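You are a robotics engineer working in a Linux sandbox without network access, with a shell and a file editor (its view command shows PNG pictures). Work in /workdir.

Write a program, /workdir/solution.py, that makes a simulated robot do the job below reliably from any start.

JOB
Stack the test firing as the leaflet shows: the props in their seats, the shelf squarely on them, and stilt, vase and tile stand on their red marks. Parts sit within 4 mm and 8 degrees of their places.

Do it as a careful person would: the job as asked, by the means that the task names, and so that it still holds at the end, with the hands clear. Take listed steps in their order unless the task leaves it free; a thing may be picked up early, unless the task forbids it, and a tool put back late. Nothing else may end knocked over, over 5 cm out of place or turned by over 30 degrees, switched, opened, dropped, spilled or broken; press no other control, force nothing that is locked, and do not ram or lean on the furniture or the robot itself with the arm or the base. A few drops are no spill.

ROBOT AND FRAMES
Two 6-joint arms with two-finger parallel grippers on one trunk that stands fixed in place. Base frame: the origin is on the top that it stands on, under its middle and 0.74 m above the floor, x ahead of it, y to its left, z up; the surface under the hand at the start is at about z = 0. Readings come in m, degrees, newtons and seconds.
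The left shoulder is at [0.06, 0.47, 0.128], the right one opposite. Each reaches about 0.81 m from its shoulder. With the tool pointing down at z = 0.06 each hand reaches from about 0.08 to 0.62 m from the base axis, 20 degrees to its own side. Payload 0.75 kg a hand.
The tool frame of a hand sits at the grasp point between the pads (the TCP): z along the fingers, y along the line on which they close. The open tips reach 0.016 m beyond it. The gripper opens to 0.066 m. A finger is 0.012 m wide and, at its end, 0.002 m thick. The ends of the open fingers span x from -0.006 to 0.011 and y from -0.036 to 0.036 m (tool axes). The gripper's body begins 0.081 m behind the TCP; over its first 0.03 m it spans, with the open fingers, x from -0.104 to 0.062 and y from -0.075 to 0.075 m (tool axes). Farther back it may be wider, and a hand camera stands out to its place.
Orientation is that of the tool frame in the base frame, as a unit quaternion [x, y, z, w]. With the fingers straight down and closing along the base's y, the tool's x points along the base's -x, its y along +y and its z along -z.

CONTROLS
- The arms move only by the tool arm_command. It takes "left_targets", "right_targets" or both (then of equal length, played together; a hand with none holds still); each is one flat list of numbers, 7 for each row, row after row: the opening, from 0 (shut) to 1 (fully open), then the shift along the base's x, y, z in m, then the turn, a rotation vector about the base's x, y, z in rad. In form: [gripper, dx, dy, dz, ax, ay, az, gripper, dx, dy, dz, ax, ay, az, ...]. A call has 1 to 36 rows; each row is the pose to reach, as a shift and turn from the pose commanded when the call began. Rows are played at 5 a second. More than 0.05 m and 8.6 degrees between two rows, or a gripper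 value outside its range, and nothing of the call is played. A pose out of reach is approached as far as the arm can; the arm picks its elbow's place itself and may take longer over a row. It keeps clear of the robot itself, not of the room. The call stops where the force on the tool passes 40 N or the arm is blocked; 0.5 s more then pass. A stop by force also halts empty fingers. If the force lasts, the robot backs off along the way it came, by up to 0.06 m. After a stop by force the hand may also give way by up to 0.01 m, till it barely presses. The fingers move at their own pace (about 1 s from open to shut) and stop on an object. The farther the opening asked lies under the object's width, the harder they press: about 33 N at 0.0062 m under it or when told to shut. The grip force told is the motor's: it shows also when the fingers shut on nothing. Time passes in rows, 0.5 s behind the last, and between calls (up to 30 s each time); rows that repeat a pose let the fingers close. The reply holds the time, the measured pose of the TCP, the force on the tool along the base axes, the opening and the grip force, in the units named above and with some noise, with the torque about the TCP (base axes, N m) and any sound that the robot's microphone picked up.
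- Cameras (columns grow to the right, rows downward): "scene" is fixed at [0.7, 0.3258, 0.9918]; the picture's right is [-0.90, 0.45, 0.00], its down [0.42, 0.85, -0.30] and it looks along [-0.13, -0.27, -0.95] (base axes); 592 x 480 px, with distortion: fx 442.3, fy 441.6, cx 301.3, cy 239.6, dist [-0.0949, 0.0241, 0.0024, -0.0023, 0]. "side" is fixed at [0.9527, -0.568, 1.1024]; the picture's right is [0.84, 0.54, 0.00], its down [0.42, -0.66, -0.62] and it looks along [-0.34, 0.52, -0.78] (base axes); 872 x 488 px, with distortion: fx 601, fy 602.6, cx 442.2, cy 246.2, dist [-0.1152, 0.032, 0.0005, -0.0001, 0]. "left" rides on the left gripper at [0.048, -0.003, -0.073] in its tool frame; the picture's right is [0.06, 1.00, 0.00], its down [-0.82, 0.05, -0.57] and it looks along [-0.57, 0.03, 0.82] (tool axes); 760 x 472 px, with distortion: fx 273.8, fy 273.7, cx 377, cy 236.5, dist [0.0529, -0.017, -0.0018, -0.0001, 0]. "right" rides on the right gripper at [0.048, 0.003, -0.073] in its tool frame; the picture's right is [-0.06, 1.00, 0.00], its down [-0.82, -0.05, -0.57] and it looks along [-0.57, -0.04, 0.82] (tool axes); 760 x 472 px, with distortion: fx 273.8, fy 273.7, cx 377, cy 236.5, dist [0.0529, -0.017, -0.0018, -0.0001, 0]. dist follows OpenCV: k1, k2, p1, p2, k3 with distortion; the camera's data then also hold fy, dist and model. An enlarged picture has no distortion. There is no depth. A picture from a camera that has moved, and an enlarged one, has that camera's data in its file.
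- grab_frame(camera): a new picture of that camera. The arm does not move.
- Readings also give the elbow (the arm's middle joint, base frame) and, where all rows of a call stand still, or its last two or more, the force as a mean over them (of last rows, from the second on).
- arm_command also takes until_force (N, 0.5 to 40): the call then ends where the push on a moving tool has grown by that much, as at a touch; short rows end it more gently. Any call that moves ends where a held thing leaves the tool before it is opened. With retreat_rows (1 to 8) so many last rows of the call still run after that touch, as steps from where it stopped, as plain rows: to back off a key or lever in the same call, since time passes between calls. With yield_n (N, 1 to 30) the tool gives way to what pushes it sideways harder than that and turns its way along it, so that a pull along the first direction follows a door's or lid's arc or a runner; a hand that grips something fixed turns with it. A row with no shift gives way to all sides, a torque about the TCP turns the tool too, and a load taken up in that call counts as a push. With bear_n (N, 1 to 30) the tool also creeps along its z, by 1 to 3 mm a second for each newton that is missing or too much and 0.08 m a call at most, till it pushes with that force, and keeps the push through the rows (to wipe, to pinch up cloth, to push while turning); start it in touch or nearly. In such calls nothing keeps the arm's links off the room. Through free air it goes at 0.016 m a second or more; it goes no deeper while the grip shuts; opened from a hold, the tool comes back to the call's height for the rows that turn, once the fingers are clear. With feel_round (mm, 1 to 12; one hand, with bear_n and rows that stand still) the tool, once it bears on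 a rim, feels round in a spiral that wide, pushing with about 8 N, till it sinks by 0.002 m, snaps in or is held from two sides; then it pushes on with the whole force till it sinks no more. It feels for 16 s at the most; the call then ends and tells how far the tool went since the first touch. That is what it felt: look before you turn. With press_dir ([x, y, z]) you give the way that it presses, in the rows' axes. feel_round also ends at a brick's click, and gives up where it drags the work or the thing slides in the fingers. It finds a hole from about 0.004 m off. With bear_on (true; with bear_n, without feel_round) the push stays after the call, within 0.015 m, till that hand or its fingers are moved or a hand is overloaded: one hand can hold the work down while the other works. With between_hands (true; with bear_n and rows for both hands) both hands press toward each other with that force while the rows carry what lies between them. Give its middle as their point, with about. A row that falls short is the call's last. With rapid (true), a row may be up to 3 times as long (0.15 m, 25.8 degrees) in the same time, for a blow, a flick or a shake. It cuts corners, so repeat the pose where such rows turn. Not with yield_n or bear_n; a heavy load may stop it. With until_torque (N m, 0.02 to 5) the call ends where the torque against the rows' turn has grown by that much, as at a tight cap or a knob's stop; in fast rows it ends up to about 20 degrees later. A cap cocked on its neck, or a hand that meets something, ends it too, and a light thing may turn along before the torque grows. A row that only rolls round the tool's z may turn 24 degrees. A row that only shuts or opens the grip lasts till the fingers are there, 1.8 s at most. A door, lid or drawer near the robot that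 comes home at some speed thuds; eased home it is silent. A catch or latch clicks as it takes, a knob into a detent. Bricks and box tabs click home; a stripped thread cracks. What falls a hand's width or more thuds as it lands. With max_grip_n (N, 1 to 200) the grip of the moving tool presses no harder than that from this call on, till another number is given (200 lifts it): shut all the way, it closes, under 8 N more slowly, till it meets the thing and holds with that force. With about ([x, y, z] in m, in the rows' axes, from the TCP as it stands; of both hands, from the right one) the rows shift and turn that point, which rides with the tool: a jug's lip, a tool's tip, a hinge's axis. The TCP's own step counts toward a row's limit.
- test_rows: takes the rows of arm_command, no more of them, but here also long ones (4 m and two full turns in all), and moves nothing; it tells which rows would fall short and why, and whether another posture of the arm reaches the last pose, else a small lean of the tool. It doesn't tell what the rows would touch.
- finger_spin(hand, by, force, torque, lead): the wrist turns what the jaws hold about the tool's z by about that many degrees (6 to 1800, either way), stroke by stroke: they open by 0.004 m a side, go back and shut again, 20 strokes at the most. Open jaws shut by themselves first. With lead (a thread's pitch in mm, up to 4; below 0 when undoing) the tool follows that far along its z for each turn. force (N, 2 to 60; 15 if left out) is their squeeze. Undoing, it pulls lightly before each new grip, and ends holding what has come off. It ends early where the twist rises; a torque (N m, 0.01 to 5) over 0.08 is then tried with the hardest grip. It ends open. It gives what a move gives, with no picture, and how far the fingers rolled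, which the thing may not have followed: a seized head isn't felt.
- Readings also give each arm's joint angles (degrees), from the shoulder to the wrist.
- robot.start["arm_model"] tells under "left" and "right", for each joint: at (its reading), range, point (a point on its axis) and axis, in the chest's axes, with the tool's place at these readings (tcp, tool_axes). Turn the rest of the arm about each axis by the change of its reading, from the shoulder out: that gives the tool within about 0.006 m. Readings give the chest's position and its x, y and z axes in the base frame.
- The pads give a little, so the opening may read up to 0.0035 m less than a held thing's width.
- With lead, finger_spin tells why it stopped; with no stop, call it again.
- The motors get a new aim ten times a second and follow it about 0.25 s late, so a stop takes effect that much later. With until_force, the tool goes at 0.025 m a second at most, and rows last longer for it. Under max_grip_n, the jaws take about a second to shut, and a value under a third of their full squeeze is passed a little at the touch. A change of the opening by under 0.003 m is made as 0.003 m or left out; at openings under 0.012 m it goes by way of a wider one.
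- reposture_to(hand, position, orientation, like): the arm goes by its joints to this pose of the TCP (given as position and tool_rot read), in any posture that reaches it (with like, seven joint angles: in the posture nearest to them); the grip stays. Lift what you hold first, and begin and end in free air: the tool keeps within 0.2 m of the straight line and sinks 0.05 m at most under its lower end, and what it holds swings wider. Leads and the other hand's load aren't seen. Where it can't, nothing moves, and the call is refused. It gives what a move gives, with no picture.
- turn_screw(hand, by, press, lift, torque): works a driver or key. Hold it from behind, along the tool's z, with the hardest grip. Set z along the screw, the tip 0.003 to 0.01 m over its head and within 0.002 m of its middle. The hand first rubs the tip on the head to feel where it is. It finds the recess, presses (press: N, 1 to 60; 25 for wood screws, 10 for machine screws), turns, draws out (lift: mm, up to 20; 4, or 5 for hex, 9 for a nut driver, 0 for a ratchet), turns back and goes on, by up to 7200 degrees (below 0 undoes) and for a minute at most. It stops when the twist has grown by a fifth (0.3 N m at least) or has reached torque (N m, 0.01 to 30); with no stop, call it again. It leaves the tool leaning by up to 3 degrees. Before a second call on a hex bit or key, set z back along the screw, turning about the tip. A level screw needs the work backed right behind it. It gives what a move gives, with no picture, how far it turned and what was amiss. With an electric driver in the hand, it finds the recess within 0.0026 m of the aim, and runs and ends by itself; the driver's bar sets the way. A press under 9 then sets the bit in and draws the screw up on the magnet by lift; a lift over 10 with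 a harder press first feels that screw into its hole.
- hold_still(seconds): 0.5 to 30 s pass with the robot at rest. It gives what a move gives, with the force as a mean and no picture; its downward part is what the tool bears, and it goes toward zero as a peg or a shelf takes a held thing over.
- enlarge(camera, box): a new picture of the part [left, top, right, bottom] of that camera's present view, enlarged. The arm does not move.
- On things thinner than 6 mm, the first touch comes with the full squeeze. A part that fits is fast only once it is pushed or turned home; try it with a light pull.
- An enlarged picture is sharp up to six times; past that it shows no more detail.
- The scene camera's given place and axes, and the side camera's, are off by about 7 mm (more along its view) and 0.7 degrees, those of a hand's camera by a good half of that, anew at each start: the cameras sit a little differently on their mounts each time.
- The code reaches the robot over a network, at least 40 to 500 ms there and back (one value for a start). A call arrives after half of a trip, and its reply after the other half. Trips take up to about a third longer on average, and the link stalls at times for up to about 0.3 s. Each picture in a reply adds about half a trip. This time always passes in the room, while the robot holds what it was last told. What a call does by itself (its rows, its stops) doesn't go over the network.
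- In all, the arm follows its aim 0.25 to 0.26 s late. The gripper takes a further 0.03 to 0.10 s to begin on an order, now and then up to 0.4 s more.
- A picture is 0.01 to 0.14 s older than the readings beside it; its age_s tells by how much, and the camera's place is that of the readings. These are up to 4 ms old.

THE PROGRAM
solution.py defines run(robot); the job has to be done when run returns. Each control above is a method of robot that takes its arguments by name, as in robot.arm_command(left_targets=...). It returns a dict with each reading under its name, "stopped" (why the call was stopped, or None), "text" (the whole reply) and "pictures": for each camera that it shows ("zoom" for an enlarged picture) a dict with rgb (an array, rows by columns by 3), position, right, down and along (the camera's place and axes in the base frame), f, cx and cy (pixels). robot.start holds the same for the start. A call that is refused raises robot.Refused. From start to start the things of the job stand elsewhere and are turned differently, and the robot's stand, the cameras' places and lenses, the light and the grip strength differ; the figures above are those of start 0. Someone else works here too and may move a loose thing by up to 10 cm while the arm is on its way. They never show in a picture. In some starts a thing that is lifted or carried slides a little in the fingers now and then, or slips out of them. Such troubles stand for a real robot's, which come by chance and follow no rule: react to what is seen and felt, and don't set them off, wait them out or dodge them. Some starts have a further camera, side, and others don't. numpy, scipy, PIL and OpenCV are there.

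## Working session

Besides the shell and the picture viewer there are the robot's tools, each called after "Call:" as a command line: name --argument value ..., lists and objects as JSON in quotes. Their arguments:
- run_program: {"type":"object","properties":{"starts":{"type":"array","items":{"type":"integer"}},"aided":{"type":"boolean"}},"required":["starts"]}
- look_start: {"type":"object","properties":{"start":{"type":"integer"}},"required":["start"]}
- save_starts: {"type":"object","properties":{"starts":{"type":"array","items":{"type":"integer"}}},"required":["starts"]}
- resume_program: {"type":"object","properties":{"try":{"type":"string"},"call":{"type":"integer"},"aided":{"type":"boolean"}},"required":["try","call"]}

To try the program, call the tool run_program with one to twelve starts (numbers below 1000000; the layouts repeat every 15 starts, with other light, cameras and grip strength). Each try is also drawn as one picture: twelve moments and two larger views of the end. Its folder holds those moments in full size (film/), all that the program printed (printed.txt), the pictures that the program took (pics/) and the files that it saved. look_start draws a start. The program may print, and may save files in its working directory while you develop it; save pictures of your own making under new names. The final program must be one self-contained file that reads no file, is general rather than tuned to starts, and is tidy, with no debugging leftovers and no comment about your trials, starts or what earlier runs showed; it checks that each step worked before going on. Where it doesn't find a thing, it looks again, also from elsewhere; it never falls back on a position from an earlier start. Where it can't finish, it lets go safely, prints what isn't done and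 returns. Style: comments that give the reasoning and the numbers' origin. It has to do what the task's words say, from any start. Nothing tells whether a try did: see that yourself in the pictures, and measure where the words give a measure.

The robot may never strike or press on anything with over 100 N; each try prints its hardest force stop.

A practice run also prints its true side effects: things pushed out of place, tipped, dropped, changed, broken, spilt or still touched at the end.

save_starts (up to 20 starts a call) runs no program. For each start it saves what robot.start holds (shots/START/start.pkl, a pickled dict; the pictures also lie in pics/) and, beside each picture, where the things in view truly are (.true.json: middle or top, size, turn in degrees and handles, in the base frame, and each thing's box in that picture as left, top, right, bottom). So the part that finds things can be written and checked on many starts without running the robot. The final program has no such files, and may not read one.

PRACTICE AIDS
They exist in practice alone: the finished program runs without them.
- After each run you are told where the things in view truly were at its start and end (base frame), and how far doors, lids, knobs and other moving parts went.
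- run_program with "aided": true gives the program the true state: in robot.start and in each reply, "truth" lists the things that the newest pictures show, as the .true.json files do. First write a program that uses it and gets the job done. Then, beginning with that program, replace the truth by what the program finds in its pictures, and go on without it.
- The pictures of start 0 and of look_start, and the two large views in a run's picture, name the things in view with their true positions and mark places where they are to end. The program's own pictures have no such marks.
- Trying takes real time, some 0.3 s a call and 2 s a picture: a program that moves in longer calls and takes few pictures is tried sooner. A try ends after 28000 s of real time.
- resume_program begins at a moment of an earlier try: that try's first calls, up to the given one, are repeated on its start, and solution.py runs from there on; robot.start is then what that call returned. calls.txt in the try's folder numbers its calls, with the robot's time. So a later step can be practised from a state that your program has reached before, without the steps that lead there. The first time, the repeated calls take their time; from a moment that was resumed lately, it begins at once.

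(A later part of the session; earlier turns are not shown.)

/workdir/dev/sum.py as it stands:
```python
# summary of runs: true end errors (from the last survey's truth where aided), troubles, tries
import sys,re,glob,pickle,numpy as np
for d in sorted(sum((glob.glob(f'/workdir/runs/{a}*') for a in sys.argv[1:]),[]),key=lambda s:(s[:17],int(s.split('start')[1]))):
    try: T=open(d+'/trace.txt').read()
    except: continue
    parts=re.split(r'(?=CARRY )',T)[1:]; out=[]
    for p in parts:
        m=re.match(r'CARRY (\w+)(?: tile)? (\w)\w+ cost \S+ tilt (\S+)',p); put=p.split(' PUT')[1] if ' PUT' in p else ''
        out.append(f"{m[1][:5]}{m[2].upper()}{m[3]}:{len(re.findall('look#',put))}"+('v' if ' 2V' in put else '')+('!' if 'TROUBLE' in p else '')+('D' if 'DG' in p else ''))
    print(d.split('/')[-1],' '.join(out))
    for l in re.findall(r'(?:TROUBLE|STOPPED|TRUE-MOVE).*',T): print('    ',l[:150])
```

Call:
run_program --starts '[87,88,89,90,91,92,93,94,95,96,97,98]'

```text
start 87: the program ran to its end; ended at 723 s after 394 calls; force stops 0; side effects: none; picture: runs/044_start87/film.png
truly, at the start (base frame, m): kiln prop middle [0.54, -0.205, 0.044], turned 90.0 degrees; kiln prop middle [0.528, -0.143, 0.044], turned 90.0 degrees; kiln prop middle [0.54, -0.081, 0.044], turned 90.0 degrees; crown stilt middle [0.54, 0.25, 0.019], turned 90.0 degrees; glazed tea bowl middle [0.54, 0.345, 0.03], turned 90.0 degrees; slotted kiln shelf middle [0.4, 0.325, 0.047], turned 90.0 degrees; glazed bud vase middle [0.385, -0.2, 0.047], turned 90.0 degrees; tile stand middle [0.457, -0.11, 0.021], turned 90.0 degrees; dipped test tile middle [0.37, -0.06, 0.042], turned 90.0 degrees; dipped test tile middle [0.37, -0.12, 0.042], turned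 90.0 degrees; test firing leaflet middle [0.176, 0.074, 0.133], turned 86.0 degrees; kiln floor slab middle [0.435, 0.09, 0.027], turned 90.0 degrees; kiln ware board middle [0.455, 0.09, 0.021], turned 90.0 degrees
truly, at the end (base frame, m): kiln prop middle [0.477, 0.028, 0.07], turned 130.0 degrees; kiln prop middle [0.389, 0.09, 0.07], turned 160.0 degrees; kiln prop middle [0.478, 0.152, 0.07], turned 170.0 degrees; crown stilt middle [0.454, 0.09, 0.049], turned 88.0 degrees; glazed tea bowl middle [0.455, 0.09, 0.074], turned 8.0 degrees; slotted kiln shelf middle [0.435, 0.089, 0.107], turned 90.0 degrees; glazed bud vase middle [0.4, 0.09, 0.147], turned 159.0 degrees; tile stand middle [0.476, 0.09, 0.121], turned 90.0 degrees; dipped test tile middle [0.476, 0.071, 0.142], turned 89.0 degrees; dipped test tile middle [0.476, 0.107, 0.142], turned 91.0 degrees
Looking again, since the bowl is not where it was.
looks 95 real 782 cpu 114

start 88: the program ran to its end; ended at 869 s after 422 calls; force stops 0; side effects: none; picture: runs/044_start88/film.png
truly, at the start (base frame, m): kiln prop middle [0.54, -0.205, 0.044], turned 90.0 degrees; kiln prop middle [0.528, -0.143, 0.044], turned 90.0 degrees; kiln prop middle [0.54, -0.081, 0.044], turned 90.0 degrees; crown stilt middle [0.54, 0.25, 0.019], turned 90.0 degrees; glazed tea bowl middle [0.54, 0.345, 0.03], turned 90.0 degrees; slotted kiln shelf middle [0.4, 0.325, 0.047], turned 90.0 degrees; glazed bud vase middle [0.385, -0.2, 0.047], turned 90.0 degrees; tile stand middle [0.457, -0.11, 0.021], turned 90.0 degrees; dipped test tile middle [0.37, -0.06, 0.042], turned 90.0 degrees; dipped test tile middle [0.37, -0.12, 0.042], turned 90.0 degrees; test firing leaflet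 middle [0.172, 0.124, 0.133], turned 94.0 degrees; kiln floor slab middle [0.435, 0.09, 0.027], turned 90.0 degrees; kiln ware board middle [0.455, 0.09, 0.021], turned 90.0 degrees
truly, at the end (base frame, m): kiln prop middle [0.388, 0.091, 0.07], turned 99.0 degrees; kiln prop middle [0.478, 0.029, 0.07], turned 82.0 degrees; kiln prop middle [0.478, 0.152, 0.07], turned 100.0 degrees; crown stilt middle [0.454, 0.09, 0.049], turned 88.0 degrees; glazed tea bowl middle [0.455, 0.089, 0.074], turned 101.0 degrees; slotted kiln shelf middle [0.436, 0.091, 0.107], turned 90.0 degrees; glazed bud vase middle [0.399, 0.09, 0.147], turned 60.0 degrees; tile stand middle [0.476, 0.091, 0.121], turned 91.0 degrees; dipped test tile middle [0.477, 0.073, 0.142], turned 92.0 degrees; dipped test tile middle [0.475, 0.109, 0.142], turned 91.0 degrees
looks 107 real 1016 cpu 179

start 89: the program ran to its end; ended at 795 s after 388 calls; force stops 0; side effects: none; picture: runs/044_start89/film.png
truly, at the start (base frame, m): kiln prop middle [0.54, -0.205, 0.044], turned 90.0 degrees; kiln prop middle [0.528, -0.143, 0.044], turned 90.0 degrees; kiln prop middle [0.54, -0.081, 0.044], turned 90.0 degrees; crown stilt middle [0.54, 0.25, 0.019], turned 90.0 degrees; glazed tea bowl middle [0.54, 0.345, 0.03], turned 90.0 degrees; slotted kiln shelf middle [0.4, 0.325, 0.047], turned 90.0 degrees; glazed bud vase middle [0.385, -0.2, 0.047], turned 90.0 degrees; tile stand middle [0.457, -0.11, 0.021], turned 90.0 degrees; dipped test tile middle [0.37, -0.06, 0.042], turned 90.0 degrees; dipped test tile middle [0.37, -0.12, 0.042], turned 90.0 degrees; test firing leaflet middle [0.193, 0.155, 0.133], turned 88.0 degrees; kiln floor slab middle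 [0.435, 0.09, 0.027], turned 90.0 degrees; kiln ware board middle [0.455, 0.09, 0.021], turned 90.0 degrees
truly, at the end (base frame, m): kiln prop middle [0.388, 0.091, 0.07], turned 60.0 degrees; kiln prop middle [0.477, 0.028, 0.07], turned 49.0 degrees; kiln prop middle [0.478, 0.152, 0.07], turned 100.0 degrees; crown stilt middle [0.454, 0.09, 0.049], turned -150.0 degrees; glazed tea bowl middle [0.455, 0.089, 0.074], turned 109.0 degrees; slotted kiln shelf middle [0.436, 0.091, 0.107], turned 90.0 degrees; glazed bud vase middle [0.399, 0.092, 0.147], turned 50.0 degrees; tile stand middle [0.475, 0.091, 0.121], turned 89.0 degrees; dipped test tile middle [0.475, 0.074, 0.142], turned 89.0 degrees; dipped test tile middle [0.476, 0.11, 0.142], turned 89.0 degrees; test firing leaflet middle [0.193, 0.155, 0.133], turned 88.0 degrees
looks 99 real 943 cpu 162

start 90: the program ran to its end; ended at 830 s after 421 calls; force stops 0; side effects: none; picture: runs/044_start90/film.png
truly, at the start (base frame, m): kiln prop middle [0.54, -0.205, 0.044], turned 90.0 degrees; kiln prop middle [0.528, -0.143, 0.044], turned 90.0 degrees; kiln prop middle [0.54, -0.081, 0.044], turned 90.0 degrees; crown stilt middle [0.54, 0.25, 0.019], turned 90.0 degrees; glazed tea bowl middle [0.54, 0.345, 0.03], turned 90.0 degrees; slotted kiln shelf middle [0.4, 0.325, 0.047], turned 90.0 degrees; glazed bud vase middle [0.385, -0.2, 0.047], turned 90.0 degrees; tile stand middle [0.457, -0.11, 0.021], turned 90.0 degrees; dipped test tile middle [0.37, -0.06, 0.042], turned 90.0 degrees; dipped test tile middle [0.37, -0.12, 0.042], turned 90.0 degrees; test firing leaflet middle [0.181, 0.025, 0.133], turned 89.0 degrees; kiln floor slab middle [0.435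, 0.09, 0.027], turned 90.0 degrees; kiln ware board middle [0.455, 0.09, 0.021], turned 90.0 degrees
truly, at the end (base frame, m): kiln prop middle [0.478, 0.028, 0.07], turned 140.0 degrees; kiln prop middle [0.388, 0.09, 0.07], turned 164.0 degrees; kiln prop middle [0.477, 0.152, 0.07], turned -41.0 degrees; crown stilt middle [0.453, 0.09, 0.049], turned 91.0 degrees; glazed tea bowl middle [0.454, 0.09, 0.074], turned 70.0 degrees; slotted kiln shelf middle [0.436, 0.091, 0.107], turned 90.0 degrees; glazed bud vase middle [0.399, 0.09, 0.147], turned 110.0 degrees; tile stand middle [0.476, 0.091, 0.121], turned 89.0 degrees; dipped test tile middle [0.476, 0.073, 0.142], turned 89.0 degrees; dipped test tile middle [0.476, 0.11, 0.142], turned 90.0 degrees
Looking again, since the green tile is farther off than the left arm reckoned.
looks 104 real 836 cpu 118

start 91: the program ran to its end; ended at 755 s after 392 calls; force stops 0; side effects: none; picture: runs/044_start91/film.png
truly, at the start (base frame, m): kiln prop middle [0.54, -0.205, 0.044], turned 90.0 degrees; kiln prop middle [0.528, -0.143, 0.044], turned 90.0 degrees; kiln prop middle [0.54, -0.081, 0.044], turned 90.0 degrees; crown stilt middle [0.54, 0.25, 0.019], turned 90.0 degrees; glazed tea bowl middle [0.54, 0.345, 0.03], turned 90.0 degrees; slotted kiln shelf middle [0.4, 0.325, 0.047], turned 90.0 degrees; glazed bud vase middle [0.385, -0.2, 0.047], turned 90.0 degrees; tile stand middle [0.457, -0.11, 0.021], turned 90.0 degrees; dipped test tile middle [0.37, -0.06, 0.042], turned 90.0 degrees; dipped test tile middle [0.37, -0.12, 0.042], turned 90.0 degrees; test firing leaflet middle [0.19, 0.134, 0.133], turned 88.0 degrees; kiln floor slab middle [0.435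, 0.09, 0.027], turned 90.0 degrees; kiln ware board middle [0.455, 0.09, 0.021], turned 90.0 degrees
truly, at the end (base frame, m): kiln prop middle [0.389, 0.09, 0.07], turned 132.0 degrees; kiln prop middle [0.477, 0.028, 0.07], turned 111.0 degrees; kiln prop middle [0.477, 0.152, 0.07], turned 112.0 degrees; crown stilt middle [0.454, 0.09, 0.049], turned 89.0 degrees; glazed tea bowl middle [0.454, 0.089, 0.074], turned 49.0 degrees; slotted kiln shelf middle [0.435, 0.089, 0.107], turned 90.0 degrees; glazed bud vase middle [0.4, 0.09, 0.147], turned 115.0 degrees; tile stand middle [0.475, 0.09, 0.121], turned 90.0 degrees; dipped test tile middle [0.474, 0.072, 0.142], turned 90.0 degrees; dipped test tile middle [0.475, 0.108, 0.142], turned 90.0 degrees
looks 99 real 819 cpu 122

start 92: the program ran to its end; ended at 949 s after 406 calls; force stops 0; side effects: none; picture: runs/044_start92/film.png
truly, at the start (base frame, m): kiln prop middle [0.54, -0.205, 0.044], turned 90.0 degrees; kiln prop middle [0.528, -0.143, 0.044], turned 90.0 degrees; kiln prop middle [0.54, -0.081, 0.044], turned 90.0 degrees; crown stilt middle [0.54, 0.25, 0.019], turned 90.0 degrees; glazed tea bowl middle [0.54, 0.345, 0.03], turned 90.0 degrees; slotted kiln shelf middle [0.4, 0.325, 0.047], turned 90.0 degrees; glazed bud vase middle [0.385, -0.2, 0.047], turned 90.0 degrees; tile stand middle [0.457, -0.11, 0.021], turned 90.0 degrees; dipped test tile middle [0.37, -0.06, 0.042], turned 90.0 degrees; dipped test tile middle [0.37, -0.12, 0.042], turned 90.0 degrees; test firing leaflet middle [0.167, 0.078, 0.133], turned 93.0 degrees; kiln floor slab middle [0.435, 0.09, 0.027], turned 90.0 degrees; kiln ware board middle [0.455, 0.09, 0.021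], turned 90.0 degrees
truly, at the end (base frame, m): kiln prop middle [0.389, 0.091, 0.07], turned 51.0 degrees; kiln prop middle [0.477, 0.029, 0.07], turned 48.0 degrees; kiln prop middle [0.478, 0.153, 0.07], turned 80.0 degrees; crown stilt middle [0.453, 0.09, 0.049], turned -29.0 degrees; glazed tea bowl middle [0.454, 0.09, 0.074], turned -30.0 degrees; slotted kiln shelf middle [0.436, 0.09, 0.107], turned 90.0 degrees; glazed bud vase middle [0.399, 0.091, 0.147], turned 33.0 degrees; tile stand middle [0.475, 0.091, 0.121], turned 89.0 degrees; dipped test tile middle [0.475, 0.073, 0.142], turned 88.0 degrees; dipped test tile middle [0.476, 0.109, 0.142], turned 90.0 degrees
looks 101 real 968 cpu 152

start 93: the program ran to its end; ended at 877 s after 401 calls; force stops 0; side effects: none; picture: runs/044_start93/film.png
truly, at the start (base frame, m): kiln prop middle [0.54, -0.205, 0.044], turned 90.0 degrees; kiln prop middle [0.528, -0.143, 0.044], turned 90.0 degrees; kiln prop middle [0.54, -0.081, 0.044], turned 90.0 degrees; crown stilt middle [0.54, 0.25, 0.019], turned 90.0 degrees; glazed tea bowl middle [0.54, 0.345, 0.03], turned 90.0 degrees; slotted kiln shelf middle [0.4, 0.325, 0.047], turned 90.0 degrees; glazed bud vase middle [0.385, -0.2, 0.047], turned 90.0 degrees; tile stand middle [0.457, -0.11, 0.021], turned 90.0 degrees; dipped test tile middle [0.37, -0.06, 0.042], turned 90.0 degrees; dipped test tile middle [0.37, -0.12, 0.042], turned 90.0 degrees; kiln floor slab middle [0.435, 0.09, 0.027], turned 90.0 degrees; test firing leaflet middle [0.167, 0.009, 0.133], turned 89.0 degrees; kiln ware board middle [0.455, 0.09, 0.021], turned 90.0 degrees
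truly, at the end (base frame, m): kiln prop middle [0.477, 0.029, 0.07], turned 162.0 degrees; kiln prop middle [0.388, 0.09, 0.07], turned 174.0 degrees; kiln prop middle [0.477, 0.152, 0.07], turned 58.0 degrees; crown stilt middle [0.454, 0.09, 0.049], turned -148.0 degrees; glazed tea bowl middle [0.454, 0.089, 0.074], turned 146.0 degrees; slotted kiln shelf middle [0.436, 0.09, 0.107], turned 90.0 degrees; glazed bud vase middle [0.399, 0.091, 0.147], turned -20.0 degrees; tile stand middle [0.476, 0.09, 0.121], turned 88.0 degrees; dipped test tile middle [0.475, 0.073, 0.142], turned 89.0 degrees; dipped test tile middle [0.477, 0.109, 0.142], turned 89.0 degrees
looks 99 real 848 cpu 113

start 94: the program ran to its end; ended at 953 s after 411 calls; force stops 0; side effects: none; picture: runs/044_start94/film.png
truly, at the start (base frame, m): kiln prop middle [0.54, -0.205, 0.044], turned 90.0 degrees; kiln prop middle [0.528, -0.143, 0.044], turned 90.0 degrees; kiln prop middle [0.54, -0.081, 0.044], turned 90.0 degrees; crown stilt middle [0.54, 0.25, 0.019], turned 90.0 degrees; glazed tea bowl middle [0.54, 0.345, 0.03], turned 90.0 degrees; slotted kiln shelf middle [0.4, 0.325, 0.047], turned 90.0 degrees; glazed bud vase middle [0.385, -0.2, 0.047], turned 90.0 degrees; tile stand middle [0.457, -0.11, 0.021], turned 90.0 degrees; dipped test tile middle [0.37, -0.06, 0.042], turned 90.0 degrees; dipped test tile middle [0.37, -0.12, 0.042], turned 90.0 degrees; test firing leaflet middle [0.181, 0.018, 0.133], turned 94.0 degrees; kiln floor slab middle [0.435, 0.09, 0.027], turned 90.0 degrees; kiln ware board middle [0.455, 0.09, 0.021], turned 90.0 degrees
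truly, at the end (base frame, m): kiln prop middle [0.389, 0.09, 0.07], turned 103.0 degrees; kiln prop middle [0.477, 0.028, 0.07], turned 96.0 degrees; kiln prop middle [0.478, 0.152, 0.07], turned 148.0 degrees; crown stilt middle [0.454, 0.09, 0.049], turned -31.0 degrees; glazed tea bowl middle [0.453, 0.089, 0.074], turned 139.0 degrees; slotted kiln shelf middle [0.436, 0.09, 0.107], turned 90.0 degrees; glazed bud vase middle [0.398, 0.091, 0.147], turned 50.0 degrees; tile stand middle [0.476, 0.091, 0.121], turned 89.0 degrees; dipped test tile middle [0.475, 0.073, 0.142], turned 89.0 degrees; dipped test tile middle [0.476, 0.108, 0.142], turned 90.0 degrees
looks 103 real 906 cpu 120

start 95: the program ran to its end; ended at 758 s after 406 calls; force stops 0; side effects: none; picture: runs/044_start95/film.png
truly, at the start (base frame, m): kiln prop middle [0.54, -0.205, 0.044], turned 90.0 degrees; kiln prop middle [0.528, -0.143, 0.044], turned 90.0 degrees; kiln prop middle [0.54, -0.081, 0.044], turned 90.0 degrees; crown stilt middle [0.54, 0.25, 0.019], turned 90.0 degrees; glazed tea bowl middle [0.54, 0.345, 0.03], turned 90.0 degrees; slotted kiln shelf middle [0.4, 0.325, 0.047], turned 90.0 degrees; glazed bud vase middle [0.385, -0.2, 0.047], turned 90.0 degrees; tile stand middle [0.457, -0.11, 0.021], turned 90.0 degrees; dipped test tile middle [0.37, -0.06, 0.042], turned 90.0 degrees; dipped test tile middle [0.37, -0.12, 0.042], turned 90.0 degrees; test firing leaflet middle [0.168, 0.058, 0.133], turned 87.0 degrees; kiln floor slab middle [0.435, 0.09, 0.027], turned 90.0 degrees; kiln ware board middle [0.455, 0.09, 0.021], turned 90.0 degrees
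truly, at the end (base frame, m): kiln prop middle [0.388, 0.09, 0.07], turned 40.0 degrees; kiln prop middle [0.478, 0.029, 0.07], turned 43.0 degrees; kiln prop middle [0.478, 0.152, 0.07], turned 137.0 degrees; crown stilt middle [0.453, 0.089, 0.049], turned -29.0 degrees; glazed tea bowl middle [0.453, 0.088, 0.074], turned -6.0 degrees; slotted kiln shelf middle [0.436, 0.088, 0.107], turned 90.0 degrees; glazed bud vase middle [0.4, 0.088, 0.147], turned 9.0 degrees; tile stand middle [0.476, 0.087, 0.121], turned 89.0 degrees; dipped test tile middle [0.475, 0.069, 0.142], turned 89.0 degrees; dipped test tile middle [0.476, 0.105, 0.142], turned 89.0 degrees
looks 104 real 823 cpu 117

start 96: the program ran to its end; ended at 1078 s after 485 calls; force stops 0; side effects: none; picture: runs/044_start96/film.png
truly, at the start (base frame, m): kiln prop middle [0.54, -0.205, 0.044], turned 90.0 degrees; kiln prop middle [0.528, -0.143, 0.044], turned 90.0 degrees; kiln prop middle [0.54, -0.081, 0.044], turned 90.0 degrees; crown stilt middle [0.54, 0.25, 0.019], turned 90.0 degrees; glazed tea bowl middle [0.54, 0.345, 0.03], turned 90.0 degrees; slotted kiln shelf middle [0.4, 0.325, 0.047], turned 90.0 degrees; glazed bud vase middle [0.385, -0.2, 0.047], turned 90.0 degrees; tile stand middle [0.457, -0.11, 0.021], turned 90.0 degrees; dipped test tile middle [0.37, -0.06, 0.042], turned 90.0 degrees; dipped test tile middle [0.37, -0.12, 0.042], turned 90.0 degrees; test firing leaflet middle [0.174, 0.041, 0.133], turned 85.0 degrees; kiln floor slab middle [0.435, 0.09, 0.027], turned 90.0 degrees; kiln ware board middle [0.455, 0.09, 0.021], turned 90.0 degrees
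truly, at the end (base frame, m): kiln prop middle [0.389, 0.09, 0.07], turned -169.0 degrees; kiln prop middle [0.478, 0.029, 0.07], turned 160.0 degrees; kiln prop middle [0.478, 0.152, 0.07], turned 130.0 degrees; crown stilt middle [0.454, 0.089, 0.049], turned -29.0 degrees; glazed tea bowl middle [0.455, 0.089, 0.074], turned 150.0 degrees; slotted kiln shelf middle [0.436, 0.09, 0.107], turned 90.0 degrees; glazed bud vase middle [0.399, 0.09, 0.147], turned -10.0 degrees; tile stand middle [0.475, 0.09, 0.121], turned 91.0 degrees; dipped test tile middle [0.475, 0.072, 0.142], turned 92.0 degrees; dipped test tile middle [0.475, 0.108, 0.142], turned 91.0 degrees
Looking again, since the stand is not where it was.
looks 119 real 1031 cpu 151

start 97: the program ran to its end; ended at 787 s after 427 calls; force stops 0; side effects: none; picture: runs/044_start97/film.png
truly, at the start (base frame, m): kiln prop middle [0.54, -0.205, 0.044], turned 90.0 degrees; kiln prop middle [0.528, -0.143, 0.044], turned 90.0 degrees; kiln prop middle [0.54, -0.081, 0.044], turned 90.0 degrees; crown stilt middle [0.54, 0.25, 0.019], turned 90.0 degrees; glazed tea bowl middle [0.54, 0.345, 0.03], turned 90.0 degrees; slotted kiln shelf middle [0.4, 0.325, 0.047], turned 90.0 degrees; glazed bud vase middle [0.385, -0.2, 0.047], turned 90.0 degrees; tile stand middle [0.457, -0.11, 0.021], turned 90.0 degrees; dipped test tile middle [0.37, -0.06, 0.042], turned 90.0 degrees; dipped test tile middle [0.37, -0.12, 0.042], turned 90.0 degrees; test firing leaflet middle [0.188, 0.105, 0.133], turned 90.0 degrees; kiln floor slab middle [0.435, 0.09, 0.027], turned 90.0 degrees; kiln ware board middle [0.455, 0.09, 0.021], turned 90.0 degrees
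truly, at the end (base frame, m): kiln prop middle [0.389, 0.09, 0.07], turned -158.0 degrees; kiln prop middle [0.478, 0.029, 0.07], turned 41.0 degrees; kiln prop middle [0.477, 0.153, 0.07], turned -50.0 degrees; crown stilt middle [0.454, 0.09, 0.049], turned -150.0 degrees; glazed tea bowl middle [0.455, 0.089, 0.074], turned 80.0 degrees; slotted kiln shelf middle [0.436, 0.089, 0.107], turned 90.0 degrees; glazed bud vase middle [0.398, 0.089, 0.147], turned 9.0 degrees; tile stand middle [0.477, 0.089, 0.121], turned 89.0 degrees; dipped test tile middle [0.477, 0.072, 0.142], turned 91.0 degrees; dipped test tile middle [0.477, 0.107, 0.142], turned 90.0 degrees
looks 107 real 903 cpu 138

start 98: the program ran to its end; ended at 798 s after 413 calls; force stops 0; side effects: none; picture: runs/044_start98/film.png
truly, at the start (base frame, m): kiln prop middle [0.54, -0.205, 0.044], turned 90.0 degrees; kiln prop middle [0.528, -0.143, 0.044], turned 90.0 degrees; kiln prop middle [0.54, -0.081, 0.044], turned 90.0 degrees; crown stilt middle [0.54, 0.25, 0.019], turned 90.0 degrees; glazed tea bowl middle [0.54, 0.345, 0.03], turned 90.0 degrees; slotted kiln shelf middle [0.4, 0.325, 0.047], turned 90.0 degrees; glazed bud vase middle [0.385, -0.2, 0.047], turned 90.0 degrees; tile stand middle [0.457, -0.11, 0.021], turned 90.0 degrees; dipped test tile middle [0.37, -0.06, 0.042], turned 90.0 degrees; dipped test tile middle [0.37, -0.12, 0.042], turned 90.0 degrees; test firing leaflet middle [0.164, 0.157, 0.133], turned 91.0 degrees; kiln floor slab middle [0.435, 0.09, 0.027], turned 90.0 degrees; kiln ware board middle [0.455, 0.09, 0.021], turned 90.0 degrees
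truly, at the end (base frame, m): kiln prop middle [0.477, 0.028, 0.07], turned 80.0 degrees; kiln prop middle [0.389, 0.091, 0.07], turned 120.0 degrees; kiln prop middle [0.478, 0.152, 0.07], turned 101.0 degrees; crown stilt middle [0.453, 0.09, 0.049], turned -150.0 degrees; glazed tea bowl middle [0.453, 0.09, 0.074], turned -119.0 degrees; slotted kiln shelf middle [0.436, 0.09, 0.107], turned 90.0 degrees; glazed bud vase middle [0.4, 0.09, 0.147], turned 130.0 degrees; tile stand middle [0.477, 0.091, 0.121], turned 88.0 degrees; dipped test tile middle [0.477, 0.073, 0.142], turned 88.0 degrees; dipped test tile middle [0.478, 0.109, 0.142], turned 87.0 degrees; test firing leaflet middle [0.164, 0.157, 0.133], turned 91.0 degrees
looks 105 real 921 cpu 150
```

```bash
cd /workdir; python dev/sum.py 044; for s in 87 88 89 90 91 92 93 94 95 96 97 98; do echo -n "$s "; grep SURVEY runs/044_start$s/trace.txt | tail -1 | sed 's/.*new \[[^]]*\]//' | tr -s ' ' | grep -oE '(shelf|stand|vase|stilt|bowl|green|blue )\[[^]]*\]' | sort | tr '\n' ' '; echo; done; sed -n '/CARRY shelf/,/SURVEY/p' runs/044_start95/trace.txt | cut -c1-200
```

```text
044_start87 stiltL0:4v bowlL10:0! bowlL-10:4v propR20:4 propL10:5 propR30:5v propR30:5v shelfL10:4v vaseR40:4v standR50:4v greenL30:5v blueR60:5v
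     TROUBLE the bowl is not where it was
044_start88 stiltL0:4 bowlL-10:5 propR20:4 propL0:5 propR30:5v propR30:9vD shelfL10:4v vaseR40:6v standR50:5v greenL40:8 blueR60:6v
044_start89 stiltL-20:4v bowlL-20:4v propR20:4v propL-10:5v propR30:5v propR30:7vD shelfL-10:4v vaseR40:4v standR50:4vD greenR70:5v blueR60:7v
044_start90 stiltL0:4v bowlL10:6v propR20:6v propL0:5 propR30:7v propR30:5v shelfL10:5v vaseR40:4v standR50:5v greenL30:0! greenL30:5v blueR60:6v
     TROUBLE the green tile is farther off than the left arm reckoned
044_start91 stiltL-10:5 bowlL10:4v propR20:4 propL10:5D propR30:7 propR30:5 shelfL10:4v vaseR40:4v standR50:5v greenR60:5v blueR60:5v
044_start92 stiltL0:6v bowlL0:4v propR20:4 propL10:5 propR30:5v propR30:5v shelfL0:4v vaseR40:5v standR50:5v greenL30:5v blueR60:8v
044_start93 stiltL0:4v bowlL-10:4v propR20:4 propL10:5D propR30:5v propR30:6 shelfL10:4v vaseR40:4v standR50:7v greenL30:5 blueR60:6v
044_start94 stiltL0:7 bowlL10:4v propR20:5v propL10:5 propR30:5vD propR30:5vD shelfL10:7v vaseR40:6v standR50:4v greenL30:5v blueR60:5v
044_start95 stiltL0:4v bowlL-10:6v propR20:6 propL0:5 propR30:5v propR30:7vD shelfL10:4v vaseR40:8vD standR50:4v greenL30:5 blueR60:5v
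044_start96 stiltL0:4v bowlL-10:4v propR20:6 propL10:6 propR30:5v propR30:5 shelfL10:6v vaseR40:5v standR50:0! standR50:4v greenL30:10vD blueR50:8vD blueL-30:6v
     TROUBLE the stand is not where it was
044_start97 stiltL0:6v bowlL0:6 propR20:6v propL-10:5 propR30:7vD propR30:5v shelfL10:4v vaseR40:7v standR50:4v greenR70:5v blueR60:6v
044_start98 stiltL0:5 bowlL-10:4v propR20:5 propL20:5 propR30:5v propR30:6v shelfL-10:6v vaseR40:4v standR50:5v greenR60:6v blueR60:8v
87 blue [ 41.4 -19. ] bowl[19.7 -0.6] green[41.3 17.2] shelf[ 0.4 -0.7] stand[40.9 -0.5] stilt[18.5 0. ] vase[-35. -0.1] 
88 blue [ 40.8 -17.5] bowl[19.6 -1.5] green[39.8 18.5] shelf[0.6 0.1] stand[40.5 0.2] stilt[18.7 -0.7] vase[-36. -0.5] 
89 blue [ 40.2 -17.2] bowl[20. -1.9] green[40.8 18.7] shelf[ 0.8 -0.3] stand[40.3 0.7] stilt[18.7 -0.8] vase[-35.9 0.6] 
90 blue [ 40.4 -17.3] bowl[19. -0.3] green[41. 19.4] shelf[1.3 0.6] stand[40.9 1.1] stilt[18.3 0.4] vase[-35.1 0.3] 
91 blue [ 40.2 -17.4] bowl[19.1 -0.4] green[40.6 18.6] shelf[ 0.3 -0.6] stand[39.5 0. ] stilt[18.3 -0.2] vase[-34.8 0.4] 
92 blue [ 39.9 -18.1] bowl[19.1 -1.1] green[40.6 17.7] shelf[ 0.5 -0.5] stand[40.2 0.4] stilt[18.4 -0.8] vase[-35.6 -0.6] 
93 blue [ 39.9 -17.5] bowl[18. -1.3] green[41.1 18.5] shelf[ 0.3 -0.4] stand[40.4 0.3] stilt[18.1 0.1] vase[-35.8 0.4] 
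94 blue [ 39.7 -17.2] bowl[18.2 -0.8] green[40.8 17.9] shelf[ 0.2 -0.2] stand[40.3 0.3] stilt[18. -0.5] vase[-36.8 0.9] 
95 blue [ 40.2 -19.3] bowl[17.9 -1.1] green[40.9 16.6] shelf[ 0.6 -1.2] stand[40.9 -2. ] stilt[18. -0.5] vase[-35. -0.7] 
96 blue [ 39.6 -16.8] bowl[19.4 -1. ] green[39.3 19.2] shelf[0.1 0.1] stand[39.4 0.6] stilt[18.8 -0.5] vase[-36.3 1.1] 
97 blue [ 41.7 -17.1] bowl[20.2 -1. ] green[42.1 18.4] shelf[ 1. -0.6] stand[42.3 0.4] stilt[19.6 -1.4] vase[-36.6 0. ] 
98 blue [ 41.3 -17.2] bowl[18.1 -0.6] green[42.4 18.6] shelf[ 0.7 -0.6] stand[42.1 1.3] stilt[18. -0.] vase[-35. 0.2] 
CARRY shelf left cost 0.1 tilt 10 w 24 call 244 t 460
  fingers 42 -> 42.6 moved [-2.3   0.    0.   -0.12 -0.11  0.23] F [-0.7 -0.9 -0.7]
  travel left [ 26.27   0.15 113.16  -6.28  57.96  25.49] miss [-0.42 -1.37 -1.79  0.43  0.51 -0.04] w 42.6 F [0.8 0.7 2.3]
  look#59 t468 l sh 0.90 corr [ 0.32 -0.6   1.38 -0.11 -0.26 -0.12] cpu 0.3 | shelf 308 1.00    
  travel left [ 26.2    1.59 115.28  -6.48  54.7   25.88] miss [ 0.41 -0.94 -0.32 -0.15 -0.44 -0.13] w 42.6 F [ 1.2 -0.8  2.1]
  look#60 t471 l sh 0.92 corr [-0.34  0.02  0.11 -0.03  0.05 -0.  ] cpu 0.3 | shelf 321 0.99    
  slide [  3.8   0.8 -22.3] miss [-0.   0.5 -1.5 -0.1 -0.3 -0.2] Fz 2.9
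  look#61 t474 l sh 0.93 corr [ 0.3   0.18  0.07 -0.04 -0.02  0.05] cpu 0.3 | shelf 349 0.96    
  slide [  2.   -0.6 -10.4] miss [-0.8  0.1 -1.8  0.1  0.4 -0.1] Fz 1.0
  fingers 0 -> 23.6 moved [ 0.3   0.5  -1.2   0.23 -0.01  0.02] F [-0.2 -0.5  4.4]
  look#62 t478 l sh 0.90 corr [ 0.17 -0.13 -0.03 -0.05 -0.02  0.01] cpu 0.3 | shelf 307 0.91    
  slide [ 0.  0. 22.] miss [-0.8  1.6 -4.1  0.3  0.3  0.3] Fz -7.6
 PUT call 255
  travel left [48.53 33.2  59.31 -8.62 81.9  45.98] miss [-1.68  1.2  -0.55  0.27  0.23 -0.42] w 23.6 F [-7.5  8.1 -6.3]
  look#63 t486 l sh 0.90 2V 348 0.95 corr [-0.43  0.84 -0.69 -0.16  0.24  0.22] cpu 0.8 | shelf 306 0.92    
  slide [  2.2  -2.3 -12.8] miss [0.2 0.4 0.1 0.3 0.1 0.3] Fz -0.9
  look#64 t489 l sh 0.90 2V 348 0.95 corr [-0.3  -0.21  0.09 -0.06 -0.05 -0.  ] cpu 0.9 | shelf 307 0.90    
  slide [ 0.1 -0.1 -9.7] miss [ 0.6 -0.9  2.6 -0.1 -0.1  0. ] Fz 3.9
  look#65 t492 l sh 0.88 2V 343 0.95 corr [-0.07 -0.15 -0.11 -0.04 -0.06 -0.02] cpu 0.8 | shelf 308 0.92    
  fingers 42 -> 41.6 moved [ 0.3  -0.3  -0.1  -0.12 -0.11 -0.01] F [ 2.9 -4.7  1.2]
  slide [-6.   0.  34.5] miss [ 0.9 -0.6  3.5 -0.3 -0.2 -0.1] Fz -2.5
  look#66 t498 l sh 0.97 corr [ 0.35 -1.09  0.04 -0.01 -0.32 -0.23] cpu 0.3 | shelf 319 0.99    
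  travel left [-17.74 -18.34 107.16   0.    91.18 -17.74] miss [ 0.6  -0.5   3.8   0.34 -0.92 -0.11] w 41.6 F [4.6 0.6 1.8]
SURVEY#7 cpu 1 z2 missing [] new [] prop[42.8 62.4] prop[ 42.3 -60.7] prop[-46.7   0.5] shelf[ 0.6 -1.2] bowl[17.9 -1.1] stilt[18.  -0.5]
```

View /workdir/runs/044_start95/film.png

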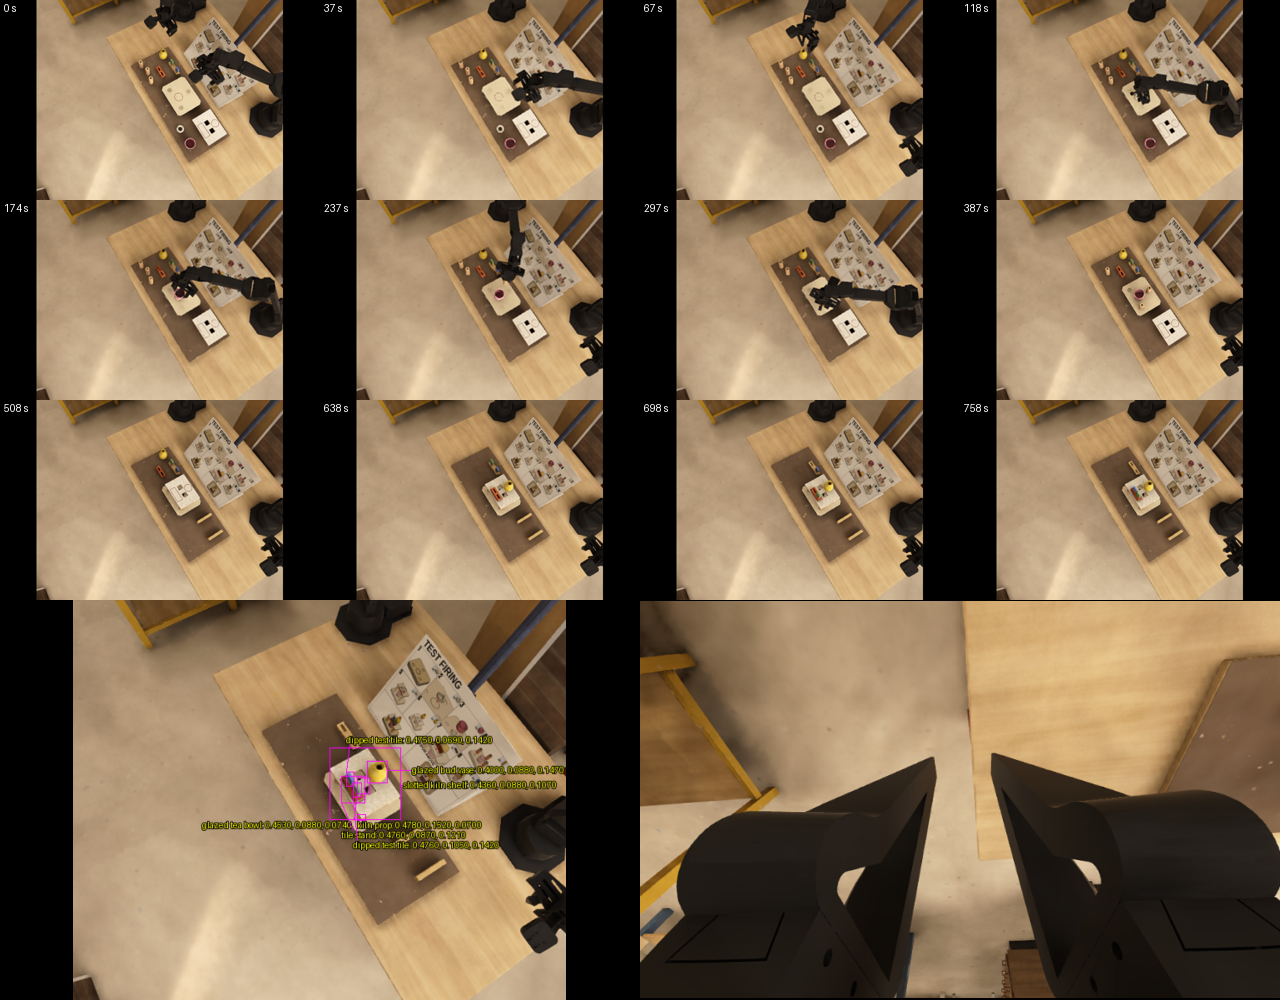

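```bash
cd /workdir; sed -n '/CARRY green/,$p' runs/044_start96/trace.txt | grep -v -E "travel|fingers" | cut -c1-210
```

```text
CARRY green tile left cost 3.1 tilt 30 w 7 call 360 t 809
  look#85 t828 l sh 0.94 corr [ 0.85 -1.14 -1.27 -0.27 -0.06 -0.  ] cpu 0.2 | green tile 43 0.93    
  slide [ -2.7 -11.9 -16.9] miss [ 3.5 -1.3  0.5 -0.4 -0.2  0.4] Fz 0.4
  slide [-3.5  1.3 -0.5] miss [-0.2  1.6 -5.9  0.4  0.3 -0.2] Fz -0.7
  slide [ 0.2 -1.6  5.9] miss [ 0.2  0.1 -0.4 -0.   0.1 -0. ] Fz -2.8
  look#86 t836 l sh 0.89 corr [ 0.21 -0.14  0.17 -0.11  0.11  0.04] cpu 0.3 | green tile 46 0.89    
  slide [ -0.3  -6.1 -10.2] miss [ 2.2  0.2  2.6 -0.5 -0.1  0. ] Fz -1.1
  slide [-2.2 -0.2 -2.6] miss [ 1.   0.   0.4  0.1  0.1 -0. ] Fz -0.8
  look#87 t844 l sh 0.85 corr [ 0.05  0.24  0.04  0.02  0.   -0.03] cpu 0.2 | green tile 31 0.84    
  slide [ 0.  0. 22.] miss [-0.  -1.4 -0.3 -0.2 -0.1 -0.2] Fz -3.6
 PUT call 373
  look#88 t854 l sh 0.92 2V 33 1.00 corr [-0.78  1.92  0.15  0.15  0.15 -0.15] cpu 1.1 | green tile 45 1.00    
  slide [ 2.2 -0.5 -7.6] miss [ 0.2 -0.5 -0.3 -0.1 -0.2 -0.2] Fz 2.5
  look#89 t858 l sh 0.89 2V 36 1.00 corr [ 0.39 -0.31 -0.02 -0.06 -0.1   0.05] cpu 2.1 | green tile 45 0.87   DG [1.4 0.1 1.9 0.2 0.8 0.1] 
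  slide [-0.7  1.1 -8.4] miss [-1.  -0.6  2.3  0.1 -0.2  0.2] Fz 1.8
  press -1.5 Fz 0.8
  look#90 t865 l sh 0.86 2V 35 1.00 corr [ 0.06  0.12  0.09 -0.01  0.02  0.02] cpu 1.9 | green tile 45 0.62    
  slide [ 0.4 -0.4 16.2] miss [-0.8 -0.5  0.3 -0.1 -0.1 -0. ] Fz -1.9
  slide [ 0.9  0.4 -8.3] miss [ 0.9 -0.2  1.  -0.  -0.3  0.1] Fz 2.2
  look#91 t872 l sh 0.90 2V 36 1.00 corr [-0.14  0.05  0.05 -0.03  0.02  0.01] cpu 3.0 | green tile 46 0.89    
  slide [ -0.4   0.4 -10.4] miss [-0.5 -0.4  2.7  0.1 -0.1 -0.2] Fz 3.0
  press -3.3 Fz 2.6
  look#92 t881 l sh 0.85 2V 22 0.82 corr [ 0.29  0.3  -0.28  0.02 -0.02  0.02] cpu 1.5 | green tile 40 0.95    
  slide [ 0.3 -0.  -6.4] miss [-1.2 -0.2 -0.2  0.4  0.1 -0.1] Fz 2.3
  look#93 t885 l sh 0.94 2V 21 0.86 corr [ 0.04  0.19  0.4  -0.01 -0.08 -0.01] cpu 1.3 | green tile 35 0.83    
  slide [1.1 0.4 0. ] miss [-0.8  0.1  1.6  0.2 -0.1 -0.2] Fz -0.2
  look#94 t890 l sh 0.93 2V 22 1.00 corr [-0.11 -0.32 -0.24 -0.04  0.02  0.  ] cpu 1.5 | green tile 36 0.81    
  slide [ 0.8  0.4 -0.9] miss [-1.7 -1.4  1.5  0.   0.2 -0.3] Fz -2.3
  look#95 t895 l sh 0.90 2V 21 0.81 corr [ 0.04 -0.01 -0.04 -0.02 -0.02 -0.  ] cpu 1.8 | green tile 37 0.81    
  slide [ 1.5  1.5 -1.9] miss [-1.4 -0.8 -0.3  0.4  0.1 -0.2] Fz 0.8
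  look#96 t900 l sh 0.92 2V 21 0.86 corr [-0.17  0.2   0.08  0.04  0.   -0.05] cpu 1.7 | green tile 35 0.83    
  slide [-0.7 18.6 29.6] miss [-1.6 -1.6 -0.4  0.1 -0.  -0.4] Fz -3.8
  look#97 t908 l sh 0.90 corr [ 0.16  0.16  0.45 -0.09 -0.01  0.  ] cpu 0.2 | green tile 44 1.00    
SURVEY#11 cpu 0 z1 missing [] new [] vase[-36.2   1. ] prop[-46.1   0.4] prop[42.5 61.8] prop[ 41.9 -60.8] shelf[0.1 0.1] bowl[19.4 -1. ] green[38.5 17.2] stilt[18.8 -0.5] stand[38.7 -1.3]
CARRY blue tile right cost 1.6 tilt 50 w 7 call 410 t 917
  look#98 t930 r sh 0.95 corr [-0.69  0.05 -1.26 -0.04  0.03  0.29] cpu 0.4 | blue tile 49 1.00    
  look#99 t933 r sh 0.94 corr [ 0.1  -0.03 -0.15  0.04  0.02  0.03] cpu 0.4 | blue tile 47 0.98    
  slide [ -0.3  16.7 -14.3] miss [-1.5  0.5 -0.5  0.3 -0.   0.2] Fz 2.2
  look#100 t937 r sh 0.95 corr [ 0.12 -0.16  0.19  0.01  0.08  0.04] cpu 0.2 | blue tile 53 0.98    
  slide [ 1.4  8.5 -7.4] miss [-0.1  1.1  0.4 -0.1 -0.4  0. ] Fz 0.3
  look#101 t942 r sh 0.97 corr [ 0.13 -0.04  0.03 -0.01  0.01  0.01] cpu 0.3 | blue tile 37 0.97    
  slide [ 0.  0. 22.] miss [ 0.1  0.   1.1 -0.2 -0.1  0.2] Fz -4.2
 PUT call 421
  look#102 t952 r sh 0.86 2V 47 0.85 corr [ 0.11  0.13 -0.35 -0.08 -0.1  -0.11] cpu 1.1 | blue tile 56 1.00   DG [ 1.9 -0.1  2.1 -0.3  0.7 -0.1] 
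  slide [ 0.1 -1.5 -7. ] miss [ 0.2 -0.5 -3.2 -0.3  0.2  0.1] Fz 0.7
  look#103 t956 r sh 0.89 2V 47 0.85 corr [ 0.22 -0.01 -0.07  0.03 -0.02 -0.05] cpu 1.0 | blue tile 56 1.00    
  slide [-0.5  0.4 -7.8] miss [-0.2 -0.5 -1.  -0.3  0.2 -0. ] Fz 1.3
  look#104 t961 r sh 0.92 2V 31 0.77 corr [ 0.05  0.03  0.13  0.03  0.03 -0.  ] cpu 3.1 | blue tile 42 1.00    
  slide [ 1.1  1.4 -6.1] miss [-0.1 -0.8  1.2 -0.2  0.  -0.1] Fz 2.2
  look#105 t967 r sh 0.92 2V 28 0.61 corr [-0.06  0.08 -0.11 -0.03 -0.07  0.06] cpu 1.6 | blue tile 38 0.95    
  slide [-0.1  1.  -1.4] miss [-0.5  0.6 -2.2  0.3  0.2 -0. ] Fz 1.4
  look#106 t972 r sh 0.89 2V 30 0.90 corr [ 0.01 -0.11  0.32 -0.01  0.02  0.01] cpu 2.6 | blue tile 33 0.76    
  slide [ 0.2 -1.   2.2] miss [-0.2  1.2  0.4  0.2  0.2  0.1] Fz -3.9
  look#107 t978 r sh 0.89 2V 31 0.87 corr [ 0.16 -0.03 -0.02  0.02 -0.01 -0.03] cpu 3.0 | blue tile 37 0.78    
  slide [ 0.4 -0.9 -0.2] miss [ 0.2  1.9  5.7  0.7 -0.4  0.2] Fz 0.6
  press -0.2 Fz -0.6
  press -1.1 Fz 1.4
  press -1.2 Fz 2.4
  look#108 t989 r sh 0.85 2V 30 0.93 corr [-0.03  0.   -0.31 -0.04 -0.05  0.02] cpu 3.0 | blue tile 38 0.82    LOW stand:92:0.42
  slide [  0.1 -27.1  22.2] miss [-0.2  1.1 -0.4  0.1  0.3 -0.2] Fz 1.0
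  look#109 t998 r sh 0.87 corr [-0.4   0.63  0.13  0.05 -0.03  0.01] cpu 0.2 | blue tile 46 0.98    
SURVEY#12 cpu 0 z0 missing [] new [] vase[-36.3   1.1] prop[-46.1   0.4] prop[42.5 61.8] prop[ 41.9 -60.8] shelf[0.2 0.1] bowl[19.4 -1. ] green[40.1 19.3] blue [ 41.  -16.9] stilt[18.8 -0.5] stand[40.6 -2. ]
CARRY blue tile left cost 0.5 tilt -30 w 7 call 452 t 1010
  look#110 t1024 l sh 0.91 corr [ 0.44  0.31 -0.14  0.13 -0.16  0.18] cpu 0.5 | blue tile 34 0.76    
  slide [ -0.7 -12.2 -14.8] miss [-0.2  0.9  2.1 -0.   0.2  0.1] Fz 2.4
  look#111 t1027 l sh 0.86 corr [ 0.22 -0.15 -0.43  0.02 -0.02  0.07] cpu 0.6 | blue tile 36 0.64    
  slide [  0.3  -6.6 -12. ] miss [-0.9 -0.9  1.2  0.1 -0.  -0.1] Fz 2.9
  slide [ 0.9  0.9 -1.2] miss [-0.   0.9  0.7  0.  -0.1 -0.1] Fz 1.0
  look#112 t1035 l sh 0.88 corr [ 0.13  0.1   0.26 -0.01 -0.05  0.04] cpu 0.3 | blue tile 20 0.75    
  slide [ 0.  0. 22.] miss [-0.3 -0.5 -1.4 -0.  -0.  -0.3] Fz -3.4
 PUT call 463
  look#113 t1040 l sh 0.94 2V 32 0.97 corr [-0.56  0.27  0.12  0.06 -0.07 -0.01] cpu 1.1 | blue tile 19 0.79    
  slide [-0.3 -0.2 -7.9] miss [ 0.4  0.4  0.6 -0.1 -0.   0.5] Fz 0.1
  look#114 t1044 l sh 0.92 2V 33 1.00 corr [ 0.04  0.34 -0.14  0.02 -0.03 -0.02] cpu 1.1 | blue tile 19 0.79    
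  slide [ -0.3  -0.8 -11.5] miss [ 0.6  0.3 -2.4 -0.  -0.1  0.2] Fz 1.6
  look#115 t1049 l sh 0.91 1V corr [-0.04 -0.26 -0.01 -0.04  0.01  0.06] cpu 1.1 | blue tile 19 0.79    
  slide [-1.3 -0.7 -4.4] miss [ 0.6  0.1  0.9  0.  -0.1 -0. ] Fz 1.2
  look#116 t1053 l sh 0.89 2V 21 0.95 corr [ 0.09  0.03  0.19 -0.04 -0.06  0.07] cpu 0.8 | blue tile 18 0.78    
  slide [-0.8 -0.3 -1.1] miss [-0.1  0.4  0.1  0.3 -0.1 -0.2] Fz 0.5
  look#117 t1057 l sh 0.87 2V 20 0.95 corr [-0.17  0.11 -0.14 -0.01  0.05 -0.06] cpu 1.2 | blue tile 19 0.74    
  slide [-1.1 17.2 30.5] miss [-0.3  0.1  0.  -0.2 -0.1  0.1] Fz -2.4
  look#118 t1066 l sh 0.87 corr [ 0.17 -0.01  0.06  0.02 -0.08 -0.01] cpu 0.6 | blue tile 33 1.00    
SURVEY#13 cpu 0 z0 missing [] new [] vase[-36.3   1.1] prop[-46.1   0.4] prop[42.5 61.8] prop[ 41.9 -60.8] shelf[0.1 0.1] bowl[19.4 -1. ] green[39.3 19.2] blue [ 39.6 -16.8] stilt[18.8 -0.5] stand[39.4  0.6]
```

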